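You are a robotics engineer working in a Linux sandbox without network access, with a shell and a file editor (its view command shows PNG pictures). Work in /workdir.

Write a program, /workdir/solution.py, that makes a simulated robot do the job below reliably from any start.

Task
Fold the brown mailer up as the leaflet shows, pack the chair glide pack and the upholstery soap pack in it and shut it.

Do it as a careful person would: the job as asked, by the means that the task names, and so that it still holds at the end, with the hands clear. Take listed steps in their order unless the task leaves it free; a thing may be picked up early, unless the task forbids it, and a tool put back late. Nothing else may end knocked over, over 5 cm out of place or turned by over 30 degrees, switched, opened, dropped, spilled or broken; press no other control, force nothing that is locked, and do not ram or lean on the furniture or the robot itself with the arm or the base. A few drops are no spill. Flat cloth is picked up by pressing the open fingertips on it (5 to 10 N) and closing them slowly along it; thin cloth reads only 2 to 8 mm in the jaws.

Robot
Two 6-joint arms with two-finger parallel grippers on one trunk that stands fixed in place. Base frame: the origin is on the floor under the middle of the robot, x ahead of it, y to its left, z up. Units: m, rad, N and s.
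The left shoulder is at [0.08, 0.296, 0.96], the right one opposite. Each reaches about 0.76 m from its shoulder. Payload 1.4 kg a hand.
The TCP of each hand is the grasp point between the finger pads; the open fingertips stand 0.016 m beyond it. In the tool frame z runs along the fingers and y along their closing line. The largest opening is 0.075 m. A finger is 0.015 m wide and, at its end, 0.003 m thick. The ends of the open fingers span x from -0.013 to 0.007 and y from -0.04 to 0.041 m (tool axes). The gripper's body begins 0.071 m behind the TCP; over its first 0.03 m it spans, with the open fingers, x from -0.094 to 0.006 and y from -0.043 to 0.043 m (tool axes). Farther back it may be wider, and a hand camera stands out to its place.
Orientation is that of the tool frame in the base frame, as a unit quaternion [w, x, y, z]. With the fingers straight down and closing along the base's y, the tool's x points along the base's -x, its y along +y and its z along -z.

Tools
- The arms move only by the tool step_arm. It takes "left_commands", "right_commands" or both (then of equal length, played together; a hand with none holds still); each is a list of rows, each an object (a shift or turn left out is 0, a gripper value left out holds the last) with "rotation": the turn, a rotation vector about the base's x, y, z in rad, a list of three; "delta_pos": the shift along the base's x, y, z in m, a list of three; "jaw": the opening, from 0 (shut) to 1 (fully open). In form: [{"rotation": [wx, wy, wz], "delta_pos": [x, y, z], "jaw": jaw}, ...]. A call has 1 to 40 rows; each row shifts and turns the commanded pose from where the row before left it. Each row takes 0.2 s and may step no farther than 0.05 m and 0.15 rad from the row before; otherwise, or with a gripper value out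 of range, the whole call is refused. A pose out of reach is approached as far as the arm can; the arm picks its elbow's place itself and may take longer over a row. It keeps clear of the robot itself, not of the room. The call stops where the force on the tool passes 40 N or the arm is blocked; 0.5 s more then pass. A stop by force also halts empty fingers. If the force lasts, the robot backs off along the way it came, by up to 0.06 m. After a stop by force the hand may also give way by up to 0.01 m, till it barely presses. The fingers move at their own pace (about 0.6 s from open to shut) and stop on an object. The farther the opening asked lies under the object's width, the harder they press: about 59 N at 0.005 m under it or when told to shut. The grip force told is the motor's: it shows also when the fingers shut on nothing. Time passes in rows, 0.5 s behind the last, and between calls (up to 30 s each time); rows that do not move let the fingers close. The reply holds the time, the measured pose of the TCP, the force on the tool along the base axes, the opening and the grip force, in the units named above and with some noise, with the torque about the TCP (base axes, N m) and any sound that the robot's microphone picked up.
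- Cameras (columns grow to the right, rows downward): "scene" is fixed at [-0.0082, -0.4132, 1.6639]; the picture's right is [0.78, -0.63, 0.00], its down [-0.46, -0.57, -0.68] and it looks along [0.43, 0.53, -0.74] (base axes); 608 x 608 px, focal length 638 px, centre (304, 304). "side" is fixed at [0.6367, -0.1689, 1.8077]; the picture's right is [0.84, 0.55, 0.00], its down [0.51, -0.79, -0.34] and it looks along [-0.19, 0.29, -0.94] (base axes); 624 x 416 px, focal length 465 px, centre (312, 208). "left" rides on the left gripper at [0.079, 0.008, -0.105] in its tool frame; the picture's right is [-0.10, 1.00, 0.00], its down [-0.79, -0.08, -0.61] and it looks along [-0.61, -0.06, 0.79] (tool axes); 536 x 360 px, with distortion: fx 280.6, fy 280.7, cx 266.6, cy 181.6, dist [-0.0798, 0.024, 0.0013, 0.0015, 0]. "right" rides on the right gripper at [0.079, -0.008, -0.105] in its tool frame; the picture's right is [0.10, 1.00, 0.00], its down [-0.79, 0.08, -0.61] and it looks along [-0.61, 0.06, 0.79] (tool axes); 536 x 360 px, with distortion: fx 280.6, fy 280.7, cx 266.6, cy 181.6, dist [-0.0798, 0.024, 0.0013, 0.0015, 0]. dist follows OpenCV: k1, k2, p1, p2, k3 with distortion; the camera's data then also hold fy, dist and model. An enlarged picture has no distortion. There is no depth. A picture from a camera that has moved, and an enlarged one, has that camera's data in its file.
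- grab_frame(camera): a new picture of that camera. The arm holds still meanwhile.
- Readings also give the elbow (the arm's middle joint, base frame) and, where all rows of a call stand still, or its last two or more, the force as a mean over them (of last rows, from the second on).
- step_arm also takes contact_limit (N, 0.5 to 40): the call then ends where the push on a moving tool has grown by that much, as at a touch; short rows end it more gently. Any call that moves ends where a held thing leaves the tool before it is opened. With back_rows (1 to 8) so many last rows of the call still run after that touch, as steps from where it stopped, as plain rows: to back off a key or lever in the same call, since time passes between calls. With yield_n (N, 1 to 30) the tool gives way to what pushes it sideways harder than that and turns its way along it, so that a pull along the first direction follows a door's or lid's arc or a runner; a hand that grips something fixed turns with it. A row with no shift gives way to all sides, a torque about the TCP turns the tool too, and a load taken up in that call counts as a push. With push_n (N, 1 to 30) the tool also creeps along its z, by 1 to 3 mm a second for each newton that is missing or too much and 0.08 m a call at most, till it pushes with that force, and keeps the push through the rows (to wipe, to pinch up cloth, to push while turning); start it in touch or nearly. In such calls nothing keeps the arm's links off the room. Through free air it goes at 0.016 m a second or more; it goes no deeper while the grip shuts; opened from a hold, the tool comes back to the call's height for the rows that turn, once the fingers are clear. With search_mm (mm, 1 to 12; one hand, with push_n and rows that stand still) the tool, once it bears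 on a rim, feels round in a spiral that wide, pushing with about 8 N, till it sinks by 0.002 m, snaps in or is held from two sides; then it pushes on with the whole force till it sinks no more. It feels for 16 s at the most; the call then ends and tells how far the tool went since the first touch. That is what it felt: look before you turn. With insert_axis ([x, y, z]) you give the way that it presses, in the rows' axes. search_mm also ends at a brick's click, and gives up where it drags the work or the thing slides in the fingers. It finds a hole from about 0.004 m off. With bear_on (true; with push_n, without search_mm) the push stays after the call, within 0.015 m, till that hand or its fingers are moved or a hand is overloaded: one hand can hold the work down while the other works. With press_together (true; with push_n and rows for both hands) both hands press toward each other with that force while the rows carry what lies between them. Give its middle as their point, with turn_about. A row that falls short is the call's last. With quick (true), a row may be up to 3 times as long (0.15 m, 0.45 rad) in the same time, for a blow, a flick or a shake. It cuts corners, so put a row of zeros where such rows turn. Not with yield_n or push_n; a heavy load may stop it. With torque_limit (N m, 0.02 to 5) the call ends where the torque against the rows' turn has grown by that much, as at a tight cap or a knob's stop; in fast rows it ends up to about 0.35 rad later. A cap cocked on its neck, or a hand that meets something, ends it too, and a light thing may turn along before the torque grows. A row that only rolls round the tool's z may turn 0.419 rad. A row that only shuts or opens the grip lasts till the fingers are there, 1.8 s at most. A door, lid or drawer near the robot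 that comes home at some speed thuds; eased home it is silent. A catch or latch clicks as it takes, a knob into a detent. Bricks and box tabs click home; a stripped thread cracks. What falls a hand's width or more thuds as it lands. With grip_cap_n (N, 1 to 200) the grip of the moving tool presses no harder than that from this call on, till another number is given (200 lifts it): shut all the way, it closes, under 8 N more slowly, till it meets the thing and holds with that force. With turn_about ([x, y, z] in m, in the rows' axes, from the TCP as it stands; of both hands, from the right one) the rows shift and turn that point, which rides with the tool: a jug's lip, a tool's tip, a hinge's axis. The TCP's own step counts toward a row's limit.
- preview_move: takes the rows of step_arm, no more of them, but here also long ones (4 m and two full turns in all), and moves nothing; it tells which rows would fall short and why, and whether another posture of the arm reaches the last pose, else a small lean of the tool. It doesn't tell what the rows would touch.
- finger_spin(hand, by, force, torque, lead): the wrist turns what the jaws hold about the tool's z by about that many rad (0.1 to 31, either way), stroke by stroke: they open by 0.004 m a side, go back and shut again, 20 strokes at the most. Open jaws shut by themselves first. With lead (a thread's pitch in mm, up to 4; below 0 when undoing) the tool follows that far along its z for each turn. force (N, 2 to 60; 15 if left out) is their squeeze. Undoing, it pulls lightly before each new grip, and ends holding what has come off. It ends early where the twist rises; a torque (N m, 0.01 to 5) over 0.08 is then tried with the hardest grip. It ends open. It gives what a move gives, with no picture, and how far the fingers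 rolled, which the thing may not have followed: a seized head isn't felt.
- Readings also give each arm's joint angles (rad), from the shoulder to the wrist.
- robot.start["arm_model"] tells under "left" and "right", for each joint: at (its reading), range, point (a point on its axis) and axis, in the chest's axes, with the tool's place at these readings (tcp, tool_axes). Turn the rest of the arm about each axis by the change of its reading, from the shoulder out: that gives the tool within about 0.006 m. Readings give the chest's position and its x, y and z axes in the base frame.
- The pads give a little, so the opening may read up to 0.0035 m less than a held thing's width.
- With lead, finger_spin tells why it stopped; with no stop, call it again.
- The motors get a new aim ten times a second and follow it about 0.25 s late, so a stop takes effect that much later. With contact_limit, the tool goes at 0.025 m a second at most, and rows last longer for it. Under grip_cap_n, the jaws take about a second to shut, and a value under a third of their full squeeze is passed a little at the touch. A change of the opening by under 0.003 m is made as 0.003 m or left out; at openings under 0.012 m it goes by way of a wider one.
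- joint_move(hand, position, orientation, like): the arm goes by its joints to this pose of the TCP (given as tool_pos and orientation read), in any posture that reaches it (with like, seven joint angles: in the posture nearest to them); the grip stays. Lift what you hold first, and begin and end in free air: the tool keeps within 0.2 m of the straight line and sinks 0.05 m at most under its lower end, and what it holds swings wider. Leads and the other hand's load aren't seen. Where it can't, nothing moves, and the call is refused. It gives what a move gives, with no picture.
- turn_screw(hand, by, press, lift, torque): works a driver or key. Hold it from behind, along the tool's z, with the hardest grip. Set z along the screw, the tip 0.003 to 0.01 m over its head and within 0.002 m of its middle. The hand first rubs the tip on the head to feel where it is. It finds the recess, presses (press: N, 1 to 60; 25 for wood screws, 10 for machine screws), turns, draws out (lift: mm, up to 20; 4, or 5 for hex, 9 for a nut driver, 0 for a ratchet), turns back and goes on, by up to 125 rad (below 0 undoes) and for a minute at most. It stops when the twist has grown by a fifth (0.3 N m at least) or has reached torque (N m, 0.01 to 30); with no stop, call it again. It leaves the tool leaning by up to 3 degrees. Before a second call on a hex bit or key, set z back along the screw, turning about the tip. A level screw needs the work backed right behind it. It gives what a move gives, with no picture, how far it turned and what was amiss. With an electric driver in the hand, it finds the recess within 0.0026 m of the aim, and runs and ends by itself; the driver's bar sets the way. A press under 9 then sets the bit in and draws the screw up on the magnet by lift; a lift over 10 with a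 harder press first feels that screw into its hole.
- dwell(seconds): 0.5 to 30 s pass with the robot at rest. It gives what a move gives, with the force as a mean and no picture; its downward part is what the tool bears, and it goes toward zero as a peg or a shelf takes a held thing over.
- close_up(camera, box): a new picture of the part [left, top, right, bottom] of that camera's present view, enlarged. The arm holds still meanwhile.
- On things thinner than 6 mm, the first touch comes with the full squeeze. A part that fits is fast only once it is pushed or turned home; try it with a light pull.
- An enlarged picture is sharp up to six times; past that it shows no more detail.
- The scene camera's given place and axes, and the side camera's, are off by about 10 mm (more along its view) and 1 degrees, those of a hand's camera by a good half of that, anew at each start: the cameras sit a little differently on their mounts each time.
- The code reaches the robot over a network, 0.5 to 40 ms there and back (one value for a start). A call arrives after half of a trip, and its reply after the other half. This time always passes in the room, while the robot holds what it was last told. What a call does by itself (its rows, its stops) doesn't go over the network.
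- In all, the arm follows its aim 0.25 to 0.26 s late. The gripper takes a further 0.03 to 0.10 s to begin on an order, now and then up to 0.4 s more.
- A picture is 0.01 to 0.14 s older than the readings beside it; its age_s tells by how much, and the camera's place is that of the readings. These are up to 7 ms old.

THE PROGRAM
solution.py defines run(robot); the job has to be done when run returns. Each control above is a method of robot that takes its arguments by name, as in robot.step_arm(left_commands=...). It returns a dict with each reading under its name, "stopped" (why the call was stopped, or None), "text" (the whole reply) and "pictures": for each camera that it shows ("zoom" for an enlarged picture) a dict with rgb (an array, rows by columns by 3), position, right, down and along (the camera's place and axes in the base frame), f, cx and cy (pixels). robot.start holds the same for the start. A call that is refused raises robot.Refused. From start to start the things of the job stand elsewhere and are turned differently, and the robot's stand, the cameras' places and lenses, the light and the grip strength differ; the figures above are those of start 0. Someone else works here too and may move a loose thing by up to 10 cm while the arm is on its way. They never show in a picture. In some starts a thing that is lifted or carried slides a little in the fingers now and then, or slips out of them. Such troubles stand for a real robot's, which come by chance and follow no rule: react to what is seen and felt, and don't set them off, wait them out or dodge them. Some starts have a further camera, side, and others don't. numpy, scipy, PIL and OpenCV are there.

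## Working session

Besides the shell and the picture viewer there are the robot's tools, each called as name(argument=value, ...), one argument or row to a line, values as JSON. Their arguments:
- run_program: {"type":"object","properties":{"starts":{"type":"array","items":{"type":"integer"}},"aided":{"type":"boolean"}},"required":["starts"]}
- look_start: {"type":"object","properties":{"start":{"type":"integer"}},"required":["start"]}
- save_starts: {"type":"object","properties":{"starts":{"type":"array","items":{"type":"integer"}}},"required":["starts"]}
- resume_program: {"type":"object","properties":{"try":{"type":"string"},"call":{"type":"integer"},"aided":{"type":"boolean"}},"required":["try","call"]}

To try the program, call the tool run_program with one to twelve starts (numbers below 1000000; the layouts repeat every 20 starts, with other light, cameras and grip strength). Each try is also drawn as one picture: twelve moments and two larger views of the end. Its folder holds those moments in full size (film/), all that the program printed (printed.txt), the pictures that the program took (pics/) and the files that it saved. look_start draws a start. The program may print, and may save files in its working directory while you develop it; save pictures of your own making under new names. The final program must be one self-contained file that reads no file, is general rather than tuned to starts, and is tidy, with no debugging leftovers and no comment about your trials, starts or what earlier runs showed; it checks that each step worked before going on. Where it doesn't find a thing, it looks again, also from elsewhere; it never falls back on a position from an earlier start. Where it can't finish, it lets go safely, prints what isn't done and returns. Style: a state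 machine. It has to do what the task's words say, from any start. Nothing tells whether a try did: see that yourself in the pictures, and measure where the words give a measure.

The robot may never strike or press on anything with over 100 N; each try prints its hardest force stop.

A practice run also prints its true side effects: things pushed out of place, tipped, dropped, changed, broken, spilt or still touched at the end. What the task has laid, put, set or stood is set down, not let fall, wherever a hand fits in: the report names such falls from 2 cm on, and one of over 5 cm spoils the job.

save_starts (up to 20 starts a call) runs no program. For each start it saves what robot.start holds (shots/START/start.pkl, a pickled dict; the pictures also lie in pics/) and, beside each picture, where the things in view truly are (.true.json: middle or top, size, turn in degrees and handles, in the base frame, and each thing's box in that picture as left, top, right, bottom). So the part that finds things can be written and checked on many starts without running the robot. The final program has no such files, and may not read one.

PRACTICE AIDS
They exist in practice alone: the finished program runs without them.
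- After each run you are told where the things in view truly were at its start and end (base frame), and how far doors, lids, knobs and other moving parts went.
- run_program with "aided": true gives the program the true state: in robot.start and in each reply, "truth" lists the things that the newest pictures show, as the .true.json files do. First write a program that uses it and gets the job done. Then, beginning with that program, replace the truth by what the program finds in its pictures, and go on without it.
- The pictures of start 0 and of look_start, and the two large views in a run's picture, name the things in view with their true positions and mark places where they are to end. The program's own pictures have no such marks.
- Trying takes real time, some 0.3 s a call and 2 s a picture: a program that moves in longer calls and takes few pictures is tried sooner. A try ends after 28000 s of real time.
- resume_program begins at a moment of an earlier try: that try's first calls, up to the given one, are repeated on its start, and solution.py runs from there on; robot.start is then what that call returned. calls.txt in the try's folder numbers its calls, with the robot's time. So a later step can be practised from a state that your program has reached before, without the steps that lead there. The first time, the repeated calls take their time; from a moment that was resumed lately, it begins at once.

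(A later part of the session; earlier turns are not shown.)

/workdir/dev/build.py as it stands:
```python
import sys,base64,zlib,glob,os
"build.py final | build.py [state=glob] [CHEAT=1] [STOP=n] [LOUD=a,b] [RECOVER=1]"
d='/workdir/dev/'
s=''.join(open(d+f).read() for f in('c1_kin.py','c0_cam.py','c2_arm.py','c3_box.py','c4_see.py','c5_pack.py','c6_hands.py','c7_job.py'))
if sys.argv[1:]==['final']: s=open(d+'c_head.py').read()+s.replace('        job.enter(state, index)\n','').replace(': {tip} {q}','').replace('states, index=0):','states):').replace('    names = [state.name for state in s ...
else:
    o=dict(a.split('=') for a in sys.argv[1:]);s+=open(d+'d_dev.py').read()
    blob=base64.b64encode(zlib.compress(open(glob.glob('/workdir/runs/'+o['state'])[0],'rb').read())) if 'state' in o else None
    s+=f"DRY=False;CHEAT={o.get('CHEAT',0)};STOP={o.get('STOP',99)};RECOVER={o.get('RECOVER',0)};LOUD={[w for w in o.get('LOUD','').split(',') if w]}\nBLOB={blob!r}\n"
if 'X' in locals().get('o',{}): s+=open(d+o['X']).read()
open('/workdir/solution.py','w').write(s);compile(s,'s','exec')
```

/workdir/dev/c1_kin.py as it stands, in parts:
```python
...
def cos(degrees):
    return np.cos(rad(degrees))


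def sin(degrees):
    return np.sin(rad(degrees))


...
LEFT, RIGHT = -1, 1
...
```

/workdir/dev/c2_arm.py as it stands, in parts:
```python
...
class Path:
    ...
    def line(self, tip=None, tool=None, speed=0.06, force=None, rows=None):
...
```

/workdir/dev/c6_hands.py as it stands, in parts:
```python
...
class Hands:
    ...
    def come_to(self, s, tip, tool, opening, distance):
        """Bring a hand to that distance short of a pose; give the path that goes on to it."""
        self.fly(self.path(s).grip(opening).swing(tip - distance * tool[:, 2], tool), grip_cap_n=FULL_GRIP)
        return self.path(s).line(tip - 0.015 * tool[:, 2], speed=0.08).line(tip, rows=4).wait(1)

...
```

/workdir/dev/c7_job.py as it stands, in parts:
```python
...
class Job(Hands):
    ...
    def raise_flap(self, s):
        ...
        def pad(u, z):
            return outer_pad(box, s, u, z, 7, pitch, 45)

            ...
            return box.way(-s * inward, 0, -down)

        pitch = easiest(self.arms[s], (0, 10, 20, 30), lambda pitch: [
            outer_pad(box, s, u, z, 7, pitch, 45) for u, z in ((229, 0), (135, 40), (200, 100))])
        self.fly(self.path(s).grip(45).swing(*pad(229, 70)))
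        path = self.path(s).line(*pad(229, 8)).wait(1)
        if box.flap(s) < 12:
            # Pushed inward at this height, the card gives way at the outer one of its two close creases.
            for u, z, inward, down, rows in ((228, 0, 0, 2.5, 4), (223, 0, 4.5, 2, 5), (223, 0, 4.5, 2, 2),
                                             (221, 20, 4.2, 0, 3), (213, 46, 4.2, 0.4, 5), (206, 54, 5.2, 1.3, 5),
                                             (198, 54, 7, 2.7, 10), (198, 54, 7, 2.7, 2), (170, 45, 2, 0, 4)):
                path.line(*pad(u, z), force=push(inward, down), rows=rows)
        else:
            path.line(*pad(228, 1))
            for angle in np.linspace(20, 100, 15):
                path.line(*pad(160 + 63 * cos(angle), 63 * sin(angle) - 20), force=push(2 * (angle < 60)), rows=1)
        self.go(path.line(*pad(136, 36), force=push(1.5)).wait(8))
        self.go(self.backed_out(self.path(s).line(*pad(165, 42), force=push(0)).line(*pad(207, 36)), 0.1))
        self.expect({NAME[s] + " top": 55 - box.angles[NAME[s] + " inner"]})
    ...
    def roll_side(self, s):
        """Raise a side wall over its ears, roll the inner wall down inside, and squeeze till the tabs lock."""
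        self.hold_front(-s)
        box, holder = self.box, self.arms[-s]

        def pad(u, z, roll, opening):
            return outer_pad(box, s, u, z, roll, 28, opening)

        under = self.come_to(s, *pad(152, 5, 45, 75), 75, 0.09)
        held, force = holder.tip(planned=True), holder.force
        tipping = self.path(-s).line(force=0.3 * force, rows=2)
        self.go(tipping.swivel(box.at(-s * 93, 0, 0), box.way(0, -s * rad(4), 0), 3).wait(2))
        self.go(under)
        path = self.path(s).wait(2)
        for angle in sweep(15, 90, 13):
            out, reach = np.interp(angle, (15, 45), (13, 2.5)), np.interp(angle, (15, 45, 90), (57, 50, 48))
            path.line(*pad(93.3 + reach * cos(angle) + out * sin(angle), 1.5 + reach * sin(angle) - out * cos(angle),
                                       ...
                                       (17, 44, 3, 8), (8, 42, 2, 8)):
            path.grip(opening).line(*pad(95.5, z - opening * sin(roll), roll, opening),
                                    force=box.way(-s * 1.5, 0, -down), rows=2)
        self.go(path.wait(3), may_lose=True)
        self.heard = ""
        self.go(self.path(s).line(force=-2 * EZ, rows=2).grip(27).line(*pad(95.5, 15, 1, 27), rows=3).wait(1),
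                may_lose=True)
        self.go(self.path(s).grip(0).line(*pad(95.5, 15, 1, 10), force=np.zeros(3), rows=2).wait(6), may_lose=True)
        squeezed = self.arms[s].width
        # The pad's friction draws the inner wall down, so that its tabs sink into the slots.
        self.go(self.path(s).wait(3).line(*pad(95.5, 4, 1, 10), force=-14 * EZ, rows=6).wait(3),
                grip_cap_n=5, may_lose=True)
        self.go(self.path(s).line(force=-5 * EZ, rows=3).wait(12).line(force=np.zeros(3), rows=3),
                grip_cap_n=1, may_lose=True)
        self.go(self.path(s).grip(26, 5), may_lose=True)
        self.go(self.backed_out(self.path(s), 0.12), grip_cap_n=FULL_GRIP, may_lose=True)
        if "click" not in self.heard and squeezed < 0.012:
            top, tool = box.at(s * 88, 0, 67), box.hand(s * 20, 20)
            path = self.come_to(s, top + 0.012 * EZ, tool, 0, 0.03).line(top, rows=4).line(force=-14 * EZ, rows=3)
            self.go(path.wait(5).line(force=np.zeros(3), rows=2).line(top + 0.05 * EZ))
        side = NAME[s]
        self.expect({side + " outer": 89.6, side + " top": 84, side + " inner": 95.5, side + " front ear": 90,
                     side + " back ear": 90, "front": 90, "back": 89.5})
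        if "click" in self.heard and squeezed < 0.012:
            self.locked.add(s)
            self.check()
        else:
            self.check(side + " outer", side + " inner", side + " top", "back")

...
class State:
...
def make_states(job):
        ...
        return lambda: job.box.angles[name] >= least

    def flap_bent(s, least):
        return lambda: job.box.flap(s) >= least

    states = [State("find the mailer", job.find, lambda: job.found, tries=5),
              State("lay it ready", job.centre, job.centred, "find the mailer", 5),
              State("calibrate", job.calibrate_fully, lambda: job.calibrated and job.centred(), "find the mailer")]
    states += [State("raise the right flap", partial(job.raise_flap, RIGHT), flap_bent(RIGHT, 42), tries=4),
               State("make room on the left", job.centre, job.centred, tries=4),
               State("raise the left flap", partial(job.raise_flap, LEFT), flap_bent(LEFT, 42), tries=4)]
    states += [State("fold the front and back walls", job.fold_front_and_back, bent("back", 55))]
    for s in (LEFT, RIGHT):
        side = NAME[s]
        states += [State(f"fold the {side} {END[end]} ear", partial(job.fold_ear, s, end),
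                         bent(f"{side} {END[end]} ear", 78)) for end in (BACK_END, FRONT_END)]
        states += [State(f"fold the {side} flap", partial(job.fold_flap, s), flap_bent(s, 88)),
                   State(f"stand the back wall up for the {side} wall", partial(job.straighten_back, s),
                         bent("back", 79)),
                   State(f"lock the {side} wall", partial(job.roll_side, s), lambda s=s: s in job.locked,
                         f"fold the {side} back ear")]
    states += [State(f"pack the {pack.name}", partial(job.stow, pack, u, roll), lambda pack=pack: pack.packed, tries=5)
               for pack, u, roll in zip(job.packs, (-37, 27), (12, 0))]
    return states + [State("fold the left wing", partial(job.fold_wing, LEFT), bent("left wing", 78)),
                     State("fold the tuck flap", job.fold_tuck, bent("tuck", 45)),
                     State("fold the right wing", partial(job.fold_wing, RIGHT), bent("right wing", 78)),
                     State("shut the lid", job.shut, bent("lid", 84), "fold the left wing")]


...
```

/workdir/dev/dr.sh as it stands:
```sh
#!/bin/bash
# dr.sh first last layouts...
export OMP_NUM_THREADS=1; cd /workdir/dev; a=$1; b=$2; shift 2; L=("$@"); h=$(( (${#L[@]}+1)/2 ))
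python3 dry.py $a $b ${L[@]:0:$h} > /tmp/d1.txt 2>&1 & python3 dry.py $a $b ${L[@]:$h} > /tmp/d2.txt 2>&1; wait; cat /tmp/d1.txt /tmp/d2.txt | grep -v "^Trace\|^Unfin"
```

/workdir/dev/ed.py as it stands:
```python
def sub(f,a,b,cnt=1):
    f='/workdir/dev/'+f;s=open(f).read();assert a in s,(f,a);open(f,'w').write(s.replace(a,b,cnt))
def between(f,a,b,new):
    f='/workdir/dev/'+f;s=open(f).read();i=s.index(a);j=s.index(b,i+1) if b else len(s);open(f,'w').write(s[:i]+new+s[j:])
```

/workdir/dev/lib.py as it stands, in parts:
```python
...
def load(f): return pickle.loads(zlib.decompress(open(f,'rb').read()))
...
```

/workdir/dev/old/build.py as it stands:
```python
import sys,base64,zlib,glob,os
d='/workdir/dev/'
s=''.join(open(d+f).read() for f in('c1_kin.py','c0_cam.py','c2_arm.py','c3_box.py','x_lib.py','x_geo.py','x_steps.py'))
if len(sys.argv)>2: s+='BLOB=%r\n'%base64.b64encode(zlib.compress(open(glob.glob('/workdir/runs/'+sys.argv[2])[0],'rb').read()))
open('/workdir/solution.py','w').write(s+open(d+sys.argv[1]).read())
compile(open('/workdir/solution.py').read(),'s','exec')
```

```bash
cd /workdir/dev; python3 - <<'E'
from ed import sub
sub('c7_job.py','''            for u, z, inward, down, rows in ((228, 0, 0, 2.5, 4), (223, 0, 4.5, 2, 5), (223, 0, 4.5, 2, 2),
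                                             (221, 20, 4.2, 0, 3), (213, 46, 4.2, 0.4, 5), (206, 54, 5.2, 1.3, 5),
                                             (198, 54, 7, 2.7, 10), (198, 54, 7, 2.7, 2), (170, 45, 2, 0, 4)):''',
'''            for u, z, inward, down, rows in ((228, 0, 0, 2.5, 4), (223, 0, 4, 2, 5), (223, -1, 3, 7, 3),
                                             (222, -1, 6, 7, 2), (222, 0, 5, 1, 2), (221, 20, 4.2, 0, 2),
                                             (213, 46, 4.2, 0.4, 2), (206, 54, 5.2, 1.3, 2), (198, 54, 7, 2.7, 5),
                                             (198, 54, 7, 2.7, 2), (170, 45, 2, 0, 4)):''')
sub('c7_job.py','''        under = self.come_to(s, *pad(152, 5, 45, 75), 75, 0.09)''','''        under = self.come_to(s, *pad(161, 4, 45, 75), 75, 0.09).line(*pad(151, 4, 45, 75), rows=3)''')
sub('c7_job.py','''        if "click" not in self.heard and squeezed < 0.012:''','''        if doubled and "click" not in self.heard:''')
sub('c7_job.py','''        squeezed = self.arms[s].width
''','''        doubled = 0.006 < self.arms[s].width < 0.012
''')
sub('c7_job.py','''        if "click" in self.heard and squeezed < 0.012:''','''        if doubled and "click" in self.heard:''')
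sub('c7_job.py','''                         f"fold the {side} back ear")]''','''                         f"fold the {side} back ear", 5)]''')
sub('c7_job.py','flap_bent(RIGHT, 42), tries=4','flap_bent(RIGHT, 42), tries=6')
sub('c7_job.py','flap_bent(LEFT, 42), tries=4','flap_bent(LEFT, 42), tries=6')
E
cat lay.py | head -30; cat dry.py | head -60; python3 - <<'E'
import pickle
L=pickle.load(open('/workdir/dev/layouts.pkl','rb'));print(type(L), list(L.items())[0] if isinstance(L,dict) else L[0])
E
```

```text
import json,glob,numpy as np,cv2
exec(open('c1_kin.py').read())
src=open('x_lib.py').read();exec(src[:src.index('def samples')])
def things(n):
    T={}
    for f in glob.glob(f'/workdir/shots/{n}/pics/*.true.json'):
        for t in json.load(open(f))['things']: T[t['name']]=t
    return T
if __name__=='__main__':
  tiles=[]
  for n in range(20):
    T=things(n);S=300;im=np.full((260,360,3),255,'u1')
    px=lambda p:np.c_[(0.72-np.atleast_2d(p)[:,1])*S,(0.86-np.atleast_2d(p)[:,0])*S].astype('i4')
    m=T['brown mailer'];R=rot_z(rad(m['yaw']))[:2,:2]
    cv2.fillPoly(im,[px(OUT@R.T+m['centre'][:2])],(120,170,210))
    for k,t in T.items():
        if 'mailer' in k: continue
        if 'size' in t:
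            R=rot_z(rad(t['yaw']))[:2,:2];b=np.array([(1,1),(1,-1),(-1,-1),(-1,1)])*np.array(t['size'][:2])/2
            cv2.polylines(im,[px(b@R.T+t['centre'][:2])],True,(0,0,255) if 'pack' in k else (0,0,0),1)
        elif 'corners' in t: cv2.polylines(im,[px(np.array(t['corners'])[:,:2])],True,(0,160,0),1)
    for s in(1,-1): cv2.circle(im,tuple(map(int,px([0.06,0.3*s])[0])),int(.5*S),(255,150,150),1)
    cv2.line(im,tuple(map(int,px([0.15,.4])[0])),tuple(map(int,px([0.15,-.4])[0])),(100,100,100),1)
    cv2.putText(im,str(n),(5,20),0,.7,(0,0,0),2);cv2.rectangle(im,(0,0),(359,259),(0,0,0),1);tiles.append(im)
    print(n,m['centre'][:2],m['yaw'],'tray',T.get('white tray',{}).get('centre'),'roller',T.get('teal lint roller',{}).get('centre'))
  cv2.imwrite('/workdir/v/a.png',np.vstack([np.hstack(tiles[i:i+4]) for i in range(0,20,4)]))
import sys,pickle,os,traceback,numpy as np
exec(compile(open('/workdir/solution.py').read(),'solution.py','exec'));DRY=True
src=open('/workdir/dev/old/x_geo.py').read();FING=FINGER;exec(src[:src.index('def panel_dist')].replace("_box(.06,.1,.024,-.095,-.135)","_box(.063,.097,.018,-.092,-.128)"))
LAY=pickle.load(open('/workdir/dev/layouts.pkl','rb'))
for k,m in zip(range(20,24),((.382,.294),(.52,.294),(.534,.098),(.534,.22))):
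    l=LAY[0];d=vec(*m,.74)-l['mat'];LAY[k]=dict(C=l['C']+d,yaw=l['yaw'],mat=l['mat']+d,packs={n:dict(p,centre=p['centre']+d*[.3,1,0]) for n,p in l['packs'].items()}) if isinstance(LAY,dict) else None
def panel_dist(box,P,name):
    A,t=box.frame(name);Q=(P-t)@A*1e3;a=PANELS[name][3];Q=Q[np.abs(Q[:,2])<30]
    if not len(Q): return 99
    d=np.roll(a,-1,0)-a;w=Q[:,None,:2]-a;s=np.clip((w*d).sum(2)/(d*d).sum(1),0,1);e=np.linalg.norm(w-s[...,None]*d,axis=2).min(1)
    cr=((a[:,1]>Q[:,None,1])!=((a+d)[:,1]>Q[:,None,1]))&(w[...,0]<d[:,0]*w[...,1]/(d[:,1]+1e-12));e[cr.sum(1)%2==1]=0
    return np.hypot(e,np.maximum(np.abs(Q[:,2]-1.5)-1.5,0)).min()
def clearance(job,st,moving,free):
    H={h:hand_pts(job.arms[h],*st[h]) for h in st};o={};D=job.true_mat-[.534,.146,.74]
    l,r=H[LEFT],H[RIGHT];A=np.vstack(l[:2])[::2];B=np.vstack(r[:2])[::2];tb=cKDTree(B);q=lambda t,P:t.query(P,distance_upper_bound=.11)[0].min()
    o['hands']=1e3*min(q(tb,A),q(cKDTree(r[1]),l[1])-.015,q(tb,l[2])-.04,q(cKDTree(r[2]),A)-.04,q(cKDTree(r[2]),l[2])-.08)
    for s in moving:
        f,b,k,shaft=H[s];h=NAME[s][0];P=np.vstack([f,b]);qq=st[s][0]
        o[h+':table']=1e3*(b[:,2].min()-.74);
        o[h+':plate']=1e3*np.hypot(np.maximum(P[:,0]-.17,0),np.maximum(np.abs(P[:,2]-.87)-.02,0)).min()
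        cyl=lambda P:np.hypot(np.maximum(np.linalg.norm((P-D)[:,:2]-[.55,.455],axis=1)-np.where(P[:,2]<.83,.034,.022),0),np.maximum(P[:,2]-.923,0)).min()
        o[h+':roller']=1e3*cyl(P);o[h+':armroller']=1e3*(cyl(k)-.04);Q=P-D
        o[h+':tray']=1e3*np.linalg.norm(np.maximum(np.abs(Q-[.435,-.235,.752])-[.108,.108,.013],0),axis=1).min()+8
        Z=Q[(Q[:,1]>-.05)&(Q[:,2]<1.02)];o[h+':leaflet']=1e3*(((Z-[.75,0,.74])@[-.87,0,.5]).min(initial=1))
        for p in job.packs:
            t=job.lay['packs'][p.name]
            if not p.packed and not job.state.startswith('pack'): o[h+':pack']=min(o.get(h+':pack',99),8+1e3*np.linalg.norm(np.maximum(np.abs((P-t['centre'])@rot_z(rad(t['yaw'])))-p.size/2,0),axis=1).min())
        if free and job.box is not None and job.holding.get(LEFT)!='flap':
            for n in PANELS: o[h+'~'+n]=panel_dist(job.box,P,n)+6
    return o
import inspect
BAD={}
_jf=Arm.joints_for
def jf(a,tip,tool):
    q=_jf(a,tip,tool);fr=sys._getframe(1)
    if fr.f_code.co_name not in('line','swing'): return q
    m=300*joint_margin(q);what='J%d'%(1+np.minimum(np.minimum(q-Q_LOW,Q_HIGH-q),[9,9,(q[2]-.4)/2,9,9,9]).argmin()) if q is not None else 'far'
    d=0
    while q is None or q[2]<.4: d+=.005;q=_jf(a,tip+d*unit(arm_root(a.hand)-tip),tool);m=-d*1e3;what='far'
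    if m<15:
        while fr.f_code.co_name in('line','swing','travel','swivel','come_to','backed_out','pinch','tilt','<genexpr>','follow'): fr=fr.f_back
        k=f'[{job.i}]{fr.f_code.co_name[:6]}:{fr.f_lineno}:{a.hand[0]}{what}';BAD[k]=min(BAD.get(k,99),m)
    return np.clip(q,Q_LOW,Q_HIGH)
Arm.joints_for=jf
class Mock:
    class Refused(Exception): pass
    def __init__(s,n): s.start=pickle.load(open(f'/workdir/shots/{n%20}/start.pkl','rb'));s.t=0
    def __getattr__(s,n):
        def f(**k):
            s.t+=.5+.2*len(k.get('left_commands',k.get('right_commands',[])))+k.get('seconds',0);r={'stopped':None,'heard':'click'}
            for a in s.job.arms.values():
                q=a.q;h=a.hand;r[h+'_joint angles']=[q[0],q[1],0,*q[2:]];r[h+'_gripper_width']=max(a.jaw*.075,s.job.w);r[h+'_tool_pos']=[0,0,0];r[h+'_orientation']=[1,0,0,0]
            return r
        return f
class Dry(Job):
    w=.002;free=False
    def enter(s,state,i):
        if i>=LAST: raise Halt
        s.state=state.name;s.i=i;s.w=.002
    def find(s):
<class 'dict'> (0, {'C': array([0.347, 0.242, 0.74 ]), 'yaw': -117.0, 'mat': array([0.434, 0.246, 0.74 ]), 'packs': {'chair glide pack': {'name': 'chair glide pack', 'centre': [0.566, -0.201, 0.749], 'size': [0.085, 0.05, 0.019], 'yaw': 147.0, 'tilt': 0, 'foot_top_z': [0.74, 0.759], 'box': [8, 189, 46, 235]}, 'upholstery soap pack': {'name': 'upholstery soap pack', 'centre': [0.547, -0.024, 0.749], 'size': [0.075, 0.045, 0.018], 'yaw': 93.0, 'tilt': 0, 'foot_top_z': [0.74, 0.758], 'box': [88, 185, 141, 215]}}})
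```

```bash
cd /workdir/dev; python3 - <<'E'
import pickle,numpy as np
L=pickle.load(open('/workdir/dev/layouts.pkl','rb'))
for k,l in L.items():
    o=[]
    for p in l['packs'].values():
        a=np.radians(p['yaw']);R=np.array([[np.cos(a),-np.sin(a)],[np.sin(a),np.cos(a)]]);c=np.array([(1,1),(1,-1),(-1,-1),(-1,1)])*np.array(p['size'][:2])/2@R.T+p['centre'][:2]
        o.append(f"x{p['centre'][0]:.2f} dy{(p['centre'][1]-l['mat'][1])*1e3:.0f} maxdy{(c[:,1].max()-l['mat'][1])*1e3:.0f} yaw{p['yaw']:.0f}")
    print(k,l['mat'][:2],o)
E
python3 build.py RECOVER=1; ./dr.sh 0 17 10 8 2>&1 | tail -20
```

```text
0 [0.434 0.246] ['x0.57 dy-447 maxdy-403 yaw147', 'x0.55 dy-270 maxdy-231 yaw93']
1 [0.482 0.246] ['x0.59 dy-332 maxdy-286 yaw142', 'x0.65 dy-440 maxdy-397 yaw-49']
2 [0.382 0.194] ['x0.52 dy-437 maxdy-389 yaw-131', 'x0.51 dy-272 maxdy-235 yaw26']
3 [0.382 0.098] ['x0.48 dy-430 maxdy-389 yaw-25', 'x0.57 dy-295 maxdy-252 yaw-113']
4 [0.386 0.25 ] ['x0.52 dy-482 maxdy-433 yaw-118', 'x0.48 dy-305 maxdy-264 yaw78']
5 [0.382 0.194] ['x0.49 dy-420 maxdy-374 yaw79', 'x0.69 dy-258 maxdy-217 yaw-140']
6 [0.382 0.246] ['x0.52 dy-315 maxdy-266 yaw130', 'x0.50 dy-434 maxdy-395 yaw93']
7 [0.534 0.15 ] ['x0.64 dy-395 maxdy-346 yaw55', 'x0.63 dy-264 maxdy-221 yaw68']
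8 [0.386 0.146] ['x0.54 dy-309 maxdy-260 yaw112', 'x0.44 dy-266 maxdy-224 yaw74']
9 [0.534 0.146] ['x0.70 dy-400 maxdy-361 yaw-159', 'x0.69 dy-262 maxdy-236 yaw-6']
10 [0.486 0.294] ['x0.61 dy-437 maxdy-388 yaw125', 'x0.60 dy-326 maxdy-283 yaw128']
11 [0.482 0.194] ['x0.61 dy-364 maxdy-329 yaw-14', 'x0.60 dy-455 maxdy-430 yaw-176']
12 [0.386 0.194] ['x0.51 dy-445 maxdy-412 yaw-11', 'x0.53 dy-304 maxdy-265 yaw33']
13 [0.434 0.198] ['x0.52 dy-463 maxdy-419 yaw146', 'x0.53 dy-274 maxdy-230 yaw61']
14 [0.382 0.242] ['x0.59 dy-417 maxdy-371 yaw80', 'x0.45 dy-361 maxdy-318 yaw110']
15 [0.434 0.25 ] ['x0.59 dy-343 maxdy-296 yaw78', 'x0.51 dy-267 maxdy-228 yaw-94']
16 [0.382 0.15 ] ['x0.51 dy-429 maxdy-386 yaw-92', 'x0.47 dy-287 maxdy-261 yaw-5']
17 [0.434 0.294] ['x0.56 dy-325 maxdy-279 yaw-140', 'x0.54 dy-490 maxdy-452 yaw-91']
18 [0.434 0.146] ['x0.64 dy-303 maxdy-258 yaw-97', 'x0.51 dy-297 maxdy-259 yaw91']
19 [0.386 0.198] ['x0.49 dy-318 maxdy-269 yaw67', 'x0.61 dy-370 maxdy-345 yaw-4']
10 [0.486 0.294] 611 s [8] r:plate=7 l:plate=10 
      
8 [0.386 0.146] 604 s  
      
```

run_program(
  starts=[21,23,29,34,37,50],
  aided=true,
)

```text
start 21: the program ran to its end; ended at 1052 s after 283 calls; force stops 0; side effects: none; picture: runs/095_start21/film.png
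truly, at the start (base frame, m): brown mailer middle [0.411, 0.241, 0.741], turned -68.0 degrees; chair glide pack middle [0.586, -0.086, 0.749], turned 142.0 degrees; brown mailer inside top [0.415, 0.242, 0.743], turned -68.0 degrees; upholstery soap pack middle [0.65, -0.194, 0.749], turned -49.0 degrees; brown mailer front wall middle [0.33, 0.208, 0.741], turned to 0.0 degrees (shut 90.0, open 0.0); brown mailer left front ear middle [0.288, 0.315, 0.741], turned to -0.0 degrees (shut 90.0, open 0.0); brown mailer right front ear middle [0.375, 0.102, 0.741], turned to -0.0 degrees (shut 90.0, open 0.0); brown mailer left outer wall middle [0.364, 0.357, 0.741], turned to -0.0 degrees (shut 90.0, open 0.0); brown mailer right outer wall middle [0.459, 0.125, 0.741], turned to -0.0 degrees (shut 90.0, open 0.0); brown mailer back wall middle [0.493, 0.274, 0.741], turned to -0.0 degrees (shut 90.0, open 0.0); brown mailer left wall top middle [0.351, 0.389, 0.741], turned to 0.0 degrees (shut 90.0, open 0.0); brown mailer right wall top middle [0.472, 0.093, 0.741], turned to 0.0 degrees (shut 90.0, open 0.0); brown mailer left back ear middle [0.448, 0.38, 0.741], turned to 0.0 degrees (shut 90.0, open 0.0); brown mailer right back ear middle [0.535, 0.167, 0.741], turned to 0.0 degrees (shut 90.0, open 0.0); brown mailer left inner wall middle [0.338, 0.421, 0.741], turned to 0.0 degrees (shut 90.0, open 0.0); brown mailer right inner wall middle [0.485, 0.061, 0.741], turned to 0.0 degrees (shut 90.0, open 0.0)
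truly, at the end (base frame, m): brown mailer middle [0.485, 0.23, 0.786], turned -83.0 degrees; chair glide pack middle [0.586, -0.086, 0.749], turned 142.0 degrees; upholstery soap pack middle [0.65, -0.194, 0.749], turned -49.0 degrees; brown mailer right inner wall middle [0.53, 0.058, 0.806], turned to 3.1 degrees (shut 90.0, open 0.0); brown mailer left wall top middle [0.511, 0.367, 0.818], turned to 29.9 degrees (shut 90.0, open 0.0); brown mailer right wall top middle [0.505, 0.073, 0.789], turned to 55.4 degrees (shut 90.0, open 0.0); brown mailer left inner wall middle [0.525, 0.34, 0.826], turned to 80.8 degrees (shut 90.0, open 0.0); brown mailer right front ear middle [0.471, 0.113, 0.861], turned to 1.3 degrees (shut 90.0, open 0.0); brown mailer left outer wall middle [0.492, 0.345, 0.801], turned to 51.5 degrees (shut 90.0, open 0.0); brown mailer right outer wall middle [0.499, 0.106, 0.787], turned to -0.5 degrees (shut 90.0, open 0.0); brown mailer left front ear middle [0.471, 0.319, 0.855], turned to 90.4 degrees (shut 90.0, open 0.0); teal lint roller middle [0.5, 0.555, 0.832], turned -90.0 degrees; brown mailer right back ear middle [0.561, 0.123, 0.751], turned to -0.2 degrees (shut 90.0, open 0.0); brown mailer left back ear middle [0.53, 0.328, 0.774], turned to 85.5 degrees (shut 90.0, open 0.0); brown mailer right lid wing middle [0.643, 0.142, 0.777], turned to 0.1 degrees (shut 90.0, open 0.0); brown mailer left lid wing middle [0.619, 0.351, 0.776], turned to 0.0 degrees (shut 90.0, open 0.0)
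truly, parts that move: brown mailer front wall turns from 90 (shut) to 0 (open) degrees: 0 at the start, 0 to 89.6 on the way, 50.2 at the end; brown mailer left front ear turns from 90 (shut) to 0 (open) degrees: -0 at the start, -0 to 171.2 on the way, 90.4 at the end; brown mailer right front ear turns from 90 (shut) to 0 (open) degrees: -0 at the start, -0 to 1.5 on the way, 1.3 at the end; brown mailer left outer wall turns from 90 (shut) to 0 (open) degrees: -0 at the start, -0.1 to 90.5 on the way, 51.5 at the end; brown mailer right outer wall turns from 90 (shut) to 0 (open) degrees: -0 at the start, -0.5 to 7.1 on the way, -0.5 at the end; brown mailer back wall turns from 90 (shut) to 0 (open) degrees: -0 at the start, -0.7 to 139.4 on the way, 74.7 at the end; brown mailer left wall top turns from 90 (shut) to 0 (open) degrees: 0 at the start, 0 to 60.1 on the way, 29.9 at the end; brown mailer right wall top turns from 90 (shut) to 0 (open) degrees: 0 at the start, 0 to 108 on the way, 55.4 at the end
w=-7 lt=24 li=85 | err(2,-1)y0.7 B:81 rt:56 lw:0 lt:18
[11] lock the left wall call 172 t580
  stop stopped in row 6 (left hand): the held thing left the tool; the commanded pose is now the 
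  look39 192/324 moved(-5,5)y-0.2 B=82 lo=80 lt=91 li=98 | err(-5,2)y0.6 B:82 rfe:1 rt:56 ri:3 lw:0 lt:31 li:86
[11] lock the left wall call 190 t638
  stop stopped in row 6 (left hand): the held thing left the tool; the commanded pose is now the 
  look40 268/355 moved(4,6)y0.7 B=80 lo=80 lt=82 li=115 | err(2,1)y0.2 tilt1 B:81 rfe:1 rt:56 ri:3 lo:50 lt:31 li:86
[11] lock the left wall call 208 t698
  stop stopped in row 3 (left hand): the held thing left the tool; the commanded pose is now the 
  look41 LOST  | err(18,4)y-0.8 tilt5 F:84 B:79 rfe:1 rt:55 ri:3 lo:52 lt:30 li:83
lock the left wall: the mailer was not seen where it should be
  look42 LOST  | err(-15,84)y9.1 tilt53 rfe:1 rbe:-0 rw:0 ro:-0 rt:55 ri:3 lfe:90 lbe:86 lo:52 lt:30 li:81
the mailer was not seen where it should be
  look43 LOST  | err(-14,92)y-3.8 tilt53 rfe:1 rbe:-0 rw:0 ro:-0 rt:55 ri:3 lfe:90 lo:52 lt:30 li:81
the mailer was not seen where it should be
  look44 LOST  | err(-7,91)y-1.6 tilt53 rfe:1 rbe:-0 rw:0 ro:-0 rt:55 ri:3 lfe:90 lbe:86 lo:52 lt:30 li:81
the mailer was not seen where it should be
recover: the mailer was lost from sight
a place is out of the right hand's reach: [0.719 0.127 0.878] None
  look45 LOST  | err(-18,88)y-3.8 tilt53 rfe:1 rbe:-0 rw:0 ro:-0 rt:55 ri:3 lfe:90 lo:52 lt:30 li:81
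the mailer was not seen where it should be
  look46 LOST  | err(-7,91)y-2.7 tilt53 rfe:1 rbe:-0 ro:-0 rt:55 ri:3 lfe:90 lbe:86 lw:0 lo:52 lt:30 li:81
the mailer was not seen where it should be
recover: the mailer was lost from sight
a place is out of the right hand's reach: [0.724 0.132 0.878] None
  look47 LOST  | err(-8,84)y-1.6 tilt53 rfe:1 rbe:-0 rw:0 ro:-0 rt:55 ri:3 lfe:90 lbe:86 lo:52 lt:30 li:81
the mailer was not seen where it should be
  look48 LOST  | err(-7,91)y-0.6 tilt53 rfe:1 rbe:-0 rw:0 ro:-0 rt:55 ri:3 lfe:90 lbe:86 lo:52 lt:30 li:81
the mailer was not seen where it should be
recover: the mailer was lost from sight
RESULT ['lock the left wall', 'fold the right back ear', 'fold the right front ear', 'fold the right flap', 'stand the back wall up for the right wall', 'lock the right wall', 'pack the chair glide pack', 'pack the upholstery soap pack', 'fold the left wing', 'fold the tuck flap', 'fold the right wing', 'shut the lid']
end L:0 T:-0 rw:0 lw:0
calls 283 t1052 real 1395

start 23: the program ran to its end; ended at 1413 s after 456 calls; force stops 0; side effects: none; picture: runs/095_start23/film.png
truly, at the start (base frame, m): brown mailer middle [0.337, 0.144, 0.741], turned -59.0 degrees; chair glide pack middle [0.479, -0.332, 0.749], turned -25.0 degrees; brown mailer inside top [0.34, 0.146, 0.743], turned -59.0 degrees; upholstery soap pack middle [0.568, -0.197, 0.749], turned -113.0 degrees; brown mailer front wall middle [0.262, 0.098, 0.741], turned to 0.0 degrees (shut 90.0, open 0.0); brown mailer left front ear middle [0.203, 0.197, 0.741], turned to -0.0 degrees (shut 90.0, open 0.0); brown mailer right front ear middle [0.323, 0.001, 0.741], turned to -0.0 degrees (shut 90.0, open 0.0); brown mailer left outer wall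 middle [0.271, 0.251, 0.741], turned to -0.0 degrees (shut 90.0, open 0.0); brown mailer right outer wall middle [0.402, 0.037, 0.741], turned to -0.0 degrees (shut 90.0, open 0.0); brown mailer left wall top middle [0.253, 0.28, 0.741], turned to 0.0 degrees (shut 90.0, open 0.0); brown mailer back wall middle [0.412, 0.19, 0.741], turned to -0.0 degrees (shut 90.0, open 0.0); white tray middle [0.285, -0.285, 0.752], turned -90.0 degrees; brown mailer right wall top middle [0.42, 0.008, 0.741], turned to 0.0 degrees (shut 90.0, open 0.0); brown mailer left inner wall middle [0.235, 0.31, 0.741], turned to 0.0 degrees (shut 90.0, open 0.0); brown mailer left back ear middle [0.351, 0.287, 0.741], turned to 0.0 degrees (shut 90.0, open 0.0); brown mailer right back ear middle [0.471, 0.091, 0.741], turned to 0.0 degrees (shut 90.0, open 0.0)
truly, at the end (base frame, m): brown mailer middle [0.379, -0.114, 0.757], turned -78.0 degrees; chair glide pack middle [0.372, -0.07, 0.761], turned 14.0 degrees; brown mailer inside top [0.383, -0.113, 0.758], turned -78.0 degrees; upholstery soap pack middle [0.385, -0.128, 0.77], turned -169.0 degrees; brown mailer right wall top middle [0.397, -0.192, 0.832], turned to 93.1 degrees (shut 90.0, open 0.0); brown mailer right outer wall middle [0.397, -0.2, 0.802], turned to 89.6 degrees (shut 90.0, open 0.0); brown mailer left wall top middle [0.361, -0.017, 0.806], turned to 84.9 degrees (shut 90.0, open 0.0); brown mailer right back ear middle [0.427, -0.191, 0.799], turned to 90.0 degrees (shut 90.0, open 0.0); brown mailer right inner wall middle [0.396, -0.193, 0.801], turned to 86.2 degrees (shut 90.0, open 0.0); brown mailer right lid wing middle [0.396, -0.188, 0.806], turned to 90.0 degrees (shut 90.0, open 0.0); brown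 mailer right front ear middle [0.366, -0.203, 0.801], turned to 89.9 degrees (shut 90.0, open 0.0); brown mailer left outer wall middle [0.36, -0.019, 0.774], turned to 89.6 degrees (shut 90.0, open 0.0); brown mailer left front ear middle [0.33, -0.028, 0.775], turned to 89.5 degrees (shut 90.0, open 0.0); brown mailer left lid wing middle [0.364, -0.028, 0.782], turned to 89.0 degrees (shut 90.0, open 0.0); brown mailer left inner wall middle [0.362, -0.025, 0.776], turned to 94.4 degrees (shut 90.0, open 0.0); brown mailer left back ear middle [0.391, -0.016, 0.772], turned to 89.5 degrees (shut 90.0, open 0.0)
truly, parts that move: brown mailer front wall turns from 90 (shut) to 0 (open) degrees: 0 at the start, 0 to 91.2 on the way, 89.6 at the end; brown mailer left front ear turns from 90 (shut) to 0 (open) degrees: -0 at the start, -0 to 156.7 on the way, 89.5 at the end; brown mailer right front ear turns from 90 (shut) to 0 (open) degrees: -0 at the start, -0 to 164.3 on the way, 89.9 at the end; brown mailer left outer wall turns from 90 (shut) to 0 (open) degrees: -0 at the start, -0.1 to 90.2 on the way, 89.6 at the end; brown mailer right outer wall turns from 90 (shut) to 0 (open) degrees: -0 at the start, -0.1 to 90.5 on the way, 89.6 at the end; brown mailer left wall top turns from 90 (shut) to 0 (open) degrees: 0 at the start, 0 to 157.1 on the way, 84.9 at the end; brown mailer back wall turns from 90 (shut) to 0 (open) degrees: -0 at the start, -0.4 to 140 on the way, 90.8 at the end; brown mailer right wall top turns from 90 (shut) to 0 (open) degrees: 0 at the start, 0 to 157.1 on the way, 93.1 at the end
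chair glide pack call 266 t842
  inside False fit0.95 (352,59,9) y64  true(423,59,9) y69
  pack [ 0.489 -0.411] 160 fit0.85 32 err(-2,2,0) y1
  pack [ 0.489 -0.411] 158 fit0.94 32 err(-2,2,0) y-1
  inside True fit0.91 (-36,-1,12) y92  true(-38,-1,12) y93
  look62 518/602 moved(1,1)y0.2  | err(-1,0)y0.4 
[18] pack the upholstery soap pack call 286 t887
  pack [ 0.578 -0.195] 68 fit0.55 32 err(6,-1,0) y1
  pack [ 0.575 -0.195] 68 fit0.81 32 err(5,2,0) y1
  inside True fit0.81 (23,-0,12) y92  true(24,-1,12) y90
  look71 508/603 moved(-0,-0)y0.0  | err(-2,0)y0.5 
[19] fold the left wing call 310 t938
  pinch 8.7 (-1,-1,-0)
  look72 237/311 moved(-1,0)y-0.6 lw=-8 | err(1,-2)y-0.7 tilt1 lw:0
  look73 271/324 moved(4,0)y-1.0 lw=92 | err(1,-2)y-0.7 tilt1 lw:86
[20] fold the tuck flap call 323 t984
  look74 500/598 moved(-2,2)y0.6  | err(-1,1)y-0.1 lw:86
  pinch 8.7 (0,-2,-0)
  look75 229/301 moved(-5,1)y2.3  | err(-7,-3)y1.3 tilt2 lw:86
  pinch 2.1 (-0,-0,-1)
  look76 236/303 moved(-4,2)y0.4 T=53 rw=-4 | err(-4,-2)y0.6 tilt1 
[21] fold the right wing call 342 t1054
  look77 252/325 moved(-1,0)y0.6 T=49 rw=97 | err(-2,-1)y0.2 tilt1 rw:90 lw:86
[22] shut the lid call 350 t1092
  look78 482/618 moved(1,2)y-0.6  | err(-1,0)y-0.4 
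  look79 LOST  | err(-122,74)y-11.4 tilt23 L:92 rt:93 ri:86
shut the lid: the mailer was not seen where it should be
  look80 LOST  | err(-11,8)y4.6 tilt9 rw:90 rt:93 ri:86 lw:89
the mailer was not seen where it should be
  look81 LOST  | err(-18,13)y3.5 tilt9 rw:90 rt:93 ri:86 lw:89
the mailer was not seen where it should be
  look82 LOST  | err(-11,8)y3.5 tilt9 rw:90 rt:93 ri:86 lw:89
the mailer was not seen where it should be
recover: the mailer was lost from sight
  look83 LOST  | err(-10,12)y4.6 tilt9 rw:90 rt:93 ri:86 lw:89
the mailer was not seen where it should be
  look84 LOST  | err(-18,13)y3.5 tilt9 rw:90 rt:93 ri:86 lw:89
the mailer was not seen where it should be
  look85 LOST  | err(-8,7)y4.6 tilt9 rw:90 rt:93 ri:86 lw:89
the mailer was not seen where it should be
recover: the mailer was lost from sight
  look86 LOST  | err(-11,8)y3.5 tilt9 rw:90 rt:93 ri:86 lw:89
the mailer was not seen where it should be
  look87 LOST  | err(-19,10)y4.6 tilt9 rw:90 rt:93 ri:86 lw:89
the mailer was not seen where it should be
  look88 LOST  | err(-10,12)y4.6 tilt9 rw:90 rt:93 ri:86 lw:89
the mailer was not seen where it should be
recover: the mailer was lost from sight
RESULT ['shut the lid']
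end L:92 T:88 rw:90 lw:89
calls 456 t1413 real 1587

start 29: the program ran to its end; ended at 1088 s after 301 calls; force stops 0; side effects: none; picture: runs/095_start29/film.png
truly, at the start (base frame, m): brown mailer middle [0.471, 0.198, 0.742], turned -90.0 degrees; chair glide pack middle [0.703, -0.254, 0.749], turned -159.0 degrees; brown mailer inside top [0.475, 0.198, 0.743], turned -90.0 degrees; upholstery soap pack middle [0.686, -0.116, 0.749], turned -6.0 degrees; brown mailer front wall middle [0.383, 0.198, 0.742], turned to 0.0 degrees (shut 90.0, open 0.0); brown mailer right front ear middle [0.384, 0.083, 0.742], turned to 0.0 degrees (shut 90.0, open 0.0); brown mailer left front ear middle [0.385, 0.313, 0.742], turned to -0.0 degrees (shut 90.0, open 0.0); brown mailer right outer wall middle [0.47, 0.073, 0.742], turned to 0.0 degrees (shut 90.0, open 0.0); brown mailer right wall top middle [0.47, 0.038, 0.742], turned to 0.0 degrees (shut 90.0, open 0.0); white tray middle [0.435, -0.235, 0.752], turned -90.0 degrees; brown mailer right inner wall middle [0.47, 0.004, 0.742], turned to 0.0 degrees (shut 90.0, open 0.0); brown mailer left outer wall middle [0.471, 0.323, 0.742], turned to -0.0 degrees (shut 90.0, open 0.0); brown mailer back wall middle [0.559, 0.197, 0.742], turned to 0.0 degrees (shut 90.0, open 0.0); brown mailer right back ear middle [0.557, 0.082, 0.742], turned to -0.0 degrees (shut 90.0, open 0.0); brown mailer left wall top middle [0.471, 0.358, 0.742], turned to 0.0 degrees (shut 90.0, open 0.0); brown mailer left inner wall middle [0.471, 0.392, 0.741], turned to 0.0 degrees (shut 90.0, open 0.0)
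truly, at the end (base frame, m): brown mailer middle [0.527, 0.098, 0.794], turned -94.0 degrees; chair glide pack middle [0.703, -0.254, 0.749], turned -159.0 degrees; brown mailer inside top [0.53, 0.098, 0.791], turned -94.0 degrees; upholstery soap pack middle [0.686, -0.116, 0.749], turned -6.0 degrees; brown mailer right inner wall middle [0.543, -0.081, 0.806], turned to 1.1 degrees (shut 90.0, open 0.0); brown mailer right front ear middle [0.515, -0.016, 0.872], turned to 1.4 degrees (shut 90.0, open 0.0); brown mailer left wall top middle [0.584, 0.229, 0.813], turned to 31.9 degrees (shut 90.0, open 0.0); brown mailer right wall top middle [0.518, -0.06, 0.795], turned to 55.1 degrees (shut 90.0, open 0.0); brown mailer left front ear middle [0.549, 0.187, 0.858], turned to 89.8 degrees (shut 90.0, open 0.0); brown mailer left inner wall middle [0.594, 0.199, 0.818], turned to 80.1 degrees (shut 90.0, open 0.0); brown mailer right outer wall middle [0.518, -0.026, 0.794], turned to -0.5 degrees (shut 90.0, open 0.0); brown mailer left outer wall middle [0.557, 0.21, 0.803], turned to 50.6 degrees (shut 90.0, open 0.0); brown mailer right back ear middle [0.57, -0.02, 0.745], turned to -0.7 degrees (shut 90.0, open 0.0); brown mailer left back ear middle [0.581, 0.185, 0.77], turned to 89.4 degrees (shut 90.0, open 0.0); brown mailer right lid wing middle [0.658, -0.016, 0.757], turned to -0.0 degrees (shut 90.0, open 0.0); teal lint roller middle [0.55, 0.455, 0.832], turned -90.0 degrees
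truly, parts that move: brown mailer front wall turns from 90 (shut) to 0 (open) degrees: 0 at the start, 0 to 90.2 on the way, 54 at the end; brown mailer right front ear turns from 90 (shut) to 0 (open) degrees: 0 at the start, 0 to 1.5 on the way, 1.4 at the end; brown mailer left front ear turns from 90 (shut) to 0 (open) degrees: -0 at the start, -0 to 171.1 on the way, 89.8 at the end; brown mailer right outer wall turns from 90 (shut) to 0 (open) degrees: 0 at the start, -0.5 to 2.5 on the way, -0.5 at the end; brown mailer right wall top turns from 90 (shut) to 0 (open) degrees: 0 at the start, 0 to 112.4 on the way, 55.1 at the end; brown mailer right inner wall turns from 90 (shut) to 0 (open) degrees: 0 at the start, 0 to 11.9 on the way, 1.1 at the end; brown mailer left outer wall turns from 90 (shut) to 0 (open) degrees: -0 at the start, -0.2 to 90.9 on the way, 50.6 at the end; brown mailer back wall turns from 90 (shut) to 0 (open) degrees: 0 at the start, -0.6 to 139.8 on the way, 74.8 at the end
left wall call 182 t598
  stop stopped in row 6 (left hand): the held thing left the tool; the commanded pose is now the 
  look39 262/329 moved(5,6)y-0.1 B=80 lo=53 lt=92 li=19 | err(1,-1)y-0.5 B:82 rt:58 ri:2 lt:33 li:85
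[11] lock the left wall call 200 t652
  stop stopped in row 6 (left hand): the held thing left the tool; the commanded pose is now the 
  look40 242/351 moved(-6,9)y0.8 B=77 rt=68 lo=67 lt=103 li=93 | err(-0,-2)y0.3 tilt2 B:80 rt:58 ri:2 lo:52 lt:32 li:85
[10] stand the back wall up for the left wall call 218 t709
  look41 246/375 moved(2,1)y-1.3 B=80 T=-5 lt=90 li=102 | err(-2,1)y0.0 tilt3 B:81 rt:58 ri:2 lo:52 lt:32 li:84
[11] lock the left wall call 225 t734
  look42 LOST  | err(-1,-6)y0.0 tilt4 B:80 rt:58 ri:2 lo:52 lt:32 li:84
lock the left wall: the mailer was not seen where it should be
  look43 LOST  | err(-2,74)y4.4 tilt68 rfe:1 rbe:-1 rw:-0 ro:1 rt:58 ri:2 lfe:90 lbe:89 lo:51 lt:32 li:80
the mailer was not seen where it should be
  look44 LOST  | err(-5,78)y5.4 tilt68 rfe:1 rbe:-1 rw:-0 ro:1 rt:58 ri:2 lfe:90 lbe:89 lo:51 lt:32 li:80
the mailer was not seen where it should be
  look45 LOST  | err(-20,78)y0.1 tilt68 rfe:1 rbe:-1 rw:-0 ro:1 rt:58 ri:2 lfe:90 lbe:89 lo:51 lt:32 li:80
the mailer was not seen where it should be
recover: the mailer was lost from sight
a place is out of the right hand's reach: [ 0.651 -0.072  0.876] None
  look46 LOST  | err(-5,78)y5.2 tilt68 rfe:1 rbe:-1 rw:-0 ro:-0 rt:55 ri:1 lfe:90 lbe:89 lo:51 lt:32 li:80
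the mailer was not seen where it should be
  look47 LOST  | err(-8,74)y3.1 tilt68 rfe:1 rbe:-1 rw:-0 ro:-0 rt:55 ri:1 lfe:90 lbe:89 lo:51 lt:32 li:80
the mailer was not seen where it should be
recover: the mailer was lost from sight
a place is out of the left hand's reach: [0.801 0.23  0.876] None
  look48 LOST  | err(-8,78)y4.2 tilt68 rfe:1 rbe:-1 rw:-0 ro:-0 rt:55 ri:1 lfe:90 lbe:89 lo:51 lt:32 li:80
the mailer was not seen where it should be
  look49 LOST  | err(-12,78)y2.0 tilt68 rfe:1 rbe:-1 rw:-0 ro:-0 rt:55 ri:1 lfe:90 lbe:89 lo:51 lt:32 li:80
the mailer was not seen where it should be
recover: the mailer was lost from sight
RESULT ['lock the left wall', 'fold the right back ear', 'fold the right front ear', 'fold the right flap', 'stand the back wall up for the right wall', 'lock the right wall', 'pack the chair glide pack', 'pack the upholstery soap pack', 'fold the left wing', 'fold the tuck flap', 'fold the right wing', 'shut the lid']
end L:0 T:-0 rw:-0 lw:0
calls 301 t1088 real 1449

start 34: the program ran to its end; ended at 1273 s after 426 calls; force stops 0; side effects: none; picture: runs/095_start34/film.png
truly, at the start (base frame, m): brown mailer middle [0.314, 0.233, 0.741], turned -125.0 degrees; chair glide pack middle [0.588, -0.175, 0.749], turned 80.0 degrees; brown mailer inside top [0.318, 0.231, 0.743], turned -125.0 degrees; upholstery soap pack middle [0.453, -0.119, 0.749], turned 110.0 degrees; brown mailer front wall middle [0.242, 0.283, 0.741], turned to 0.0 degrees (shut 90.0, open 0.0); brown mailer back wall middle [0.387, 0.182, 0.741], turned to -0.0 degrees (shut 90.0, open 0.0); brown mailer left outer wall middle [0.386, 0.335, 0.741], turned to -0.0 degrees (shut 90.0, open 0.0); brown mailer left front ear middle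 [0.309, 0.377, 0.741], turned to -0.0 degrees (shut 90.0, open 0.0); brown mailer right outer wall middle [0.243, 0.13, 0.741], turned to -0.0 degrees (shut 90.0, open 0.0); brown mailer right front ear middle [0.177, 0.188, 0.741], turned to -0.0 degrees (shut 90.0, open 0.0); brown mailer left back ear middle [0.451, 0.277, 0.741], turned to 0.0 degrees (shut 90.0, open 0.0); brown mailer left wall top middle [0.406, 0.364, 0.741], turned to 0.0 degrees (shut 90.0, open 0.0); brown mailer right back ear middle [0.319, 0.089, 0.741], turned to 0.0 degrees (shut 90.0, open 0.0); brown mailer right wall top middle [0.223, 0.102, 0.741], turned to 0.0 degrees (shut 90.0, open 0.0); brown mailer left inner wall middle [0.426, 0.392, 0.741], turned to 0.0 degrees (shut 90.0, open 0.0); brown mailer lid middle [0.457, 0.133, 0.741], turned to -0.0 degrees (shut 90.0, open 0.0)
truly, at the end (base frame, m): brown mailer middle [0.439, 0.212, 0.741], turned 3.0 degrees; chair glide pack middle [0.394, 0.222, 0.752], turned 93.0 degrees; brown mailer inside top [0.438, 0.216, 0.743], turned 3.0 degrees; upholstery soap pack middle [0.462, 0.23, 0.752], turned 93.0 degrees; teal lint roller middle [0.4, 0.555, 0.832], turned -90.0 degrees; white tray middle [0.285, -0.135, 0.752], turned -90.0 degrees; green cloth middle [0.253, 0.627, 0.763], its own corners [[0.164, 0.654, 0.742], [0.249, 0.588, 0.741], [0.183, 0.581, 0.747], [0.345, 0.752, 0.745]], 22% lying open; brown mailer left lid wing middle [0.355, 0.218, 0.843], turned to 87.9 degrees (shut 90.0, open 0.0); sticky roll middle [0.4, 0.655, 0.79], turned -90.0 degrees; brown mailer lid middle [0.437, 0.243, 0.853], turned to 27.2 degrees (shut 90.0, open 0.0); clear cover middle [0.485, 0.625, 0.8], turned -90.0 degrees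; brown mailer tuck flap middle [0.439, 0.196, 0.92], turned to 22.6 degrees (shut 90.0, open 0.0); brown mailer left back ear middle [0.347, 0.238, 0.772], turned to 89.7 degrees (shut 90.0, open 0.0); click-on cap middle [0.49, 0.535, 0.746], turned -90.0 degrees; brown mailer left wall top middle [0.348, 0.207, 0.805], turned to 86.0 degrees (shut 90.0, open 0.0); brown mailer back wall middle [0.436, 0.268, 0.773], turned to 90.1 degrees (shut 90.0, open 0.0)
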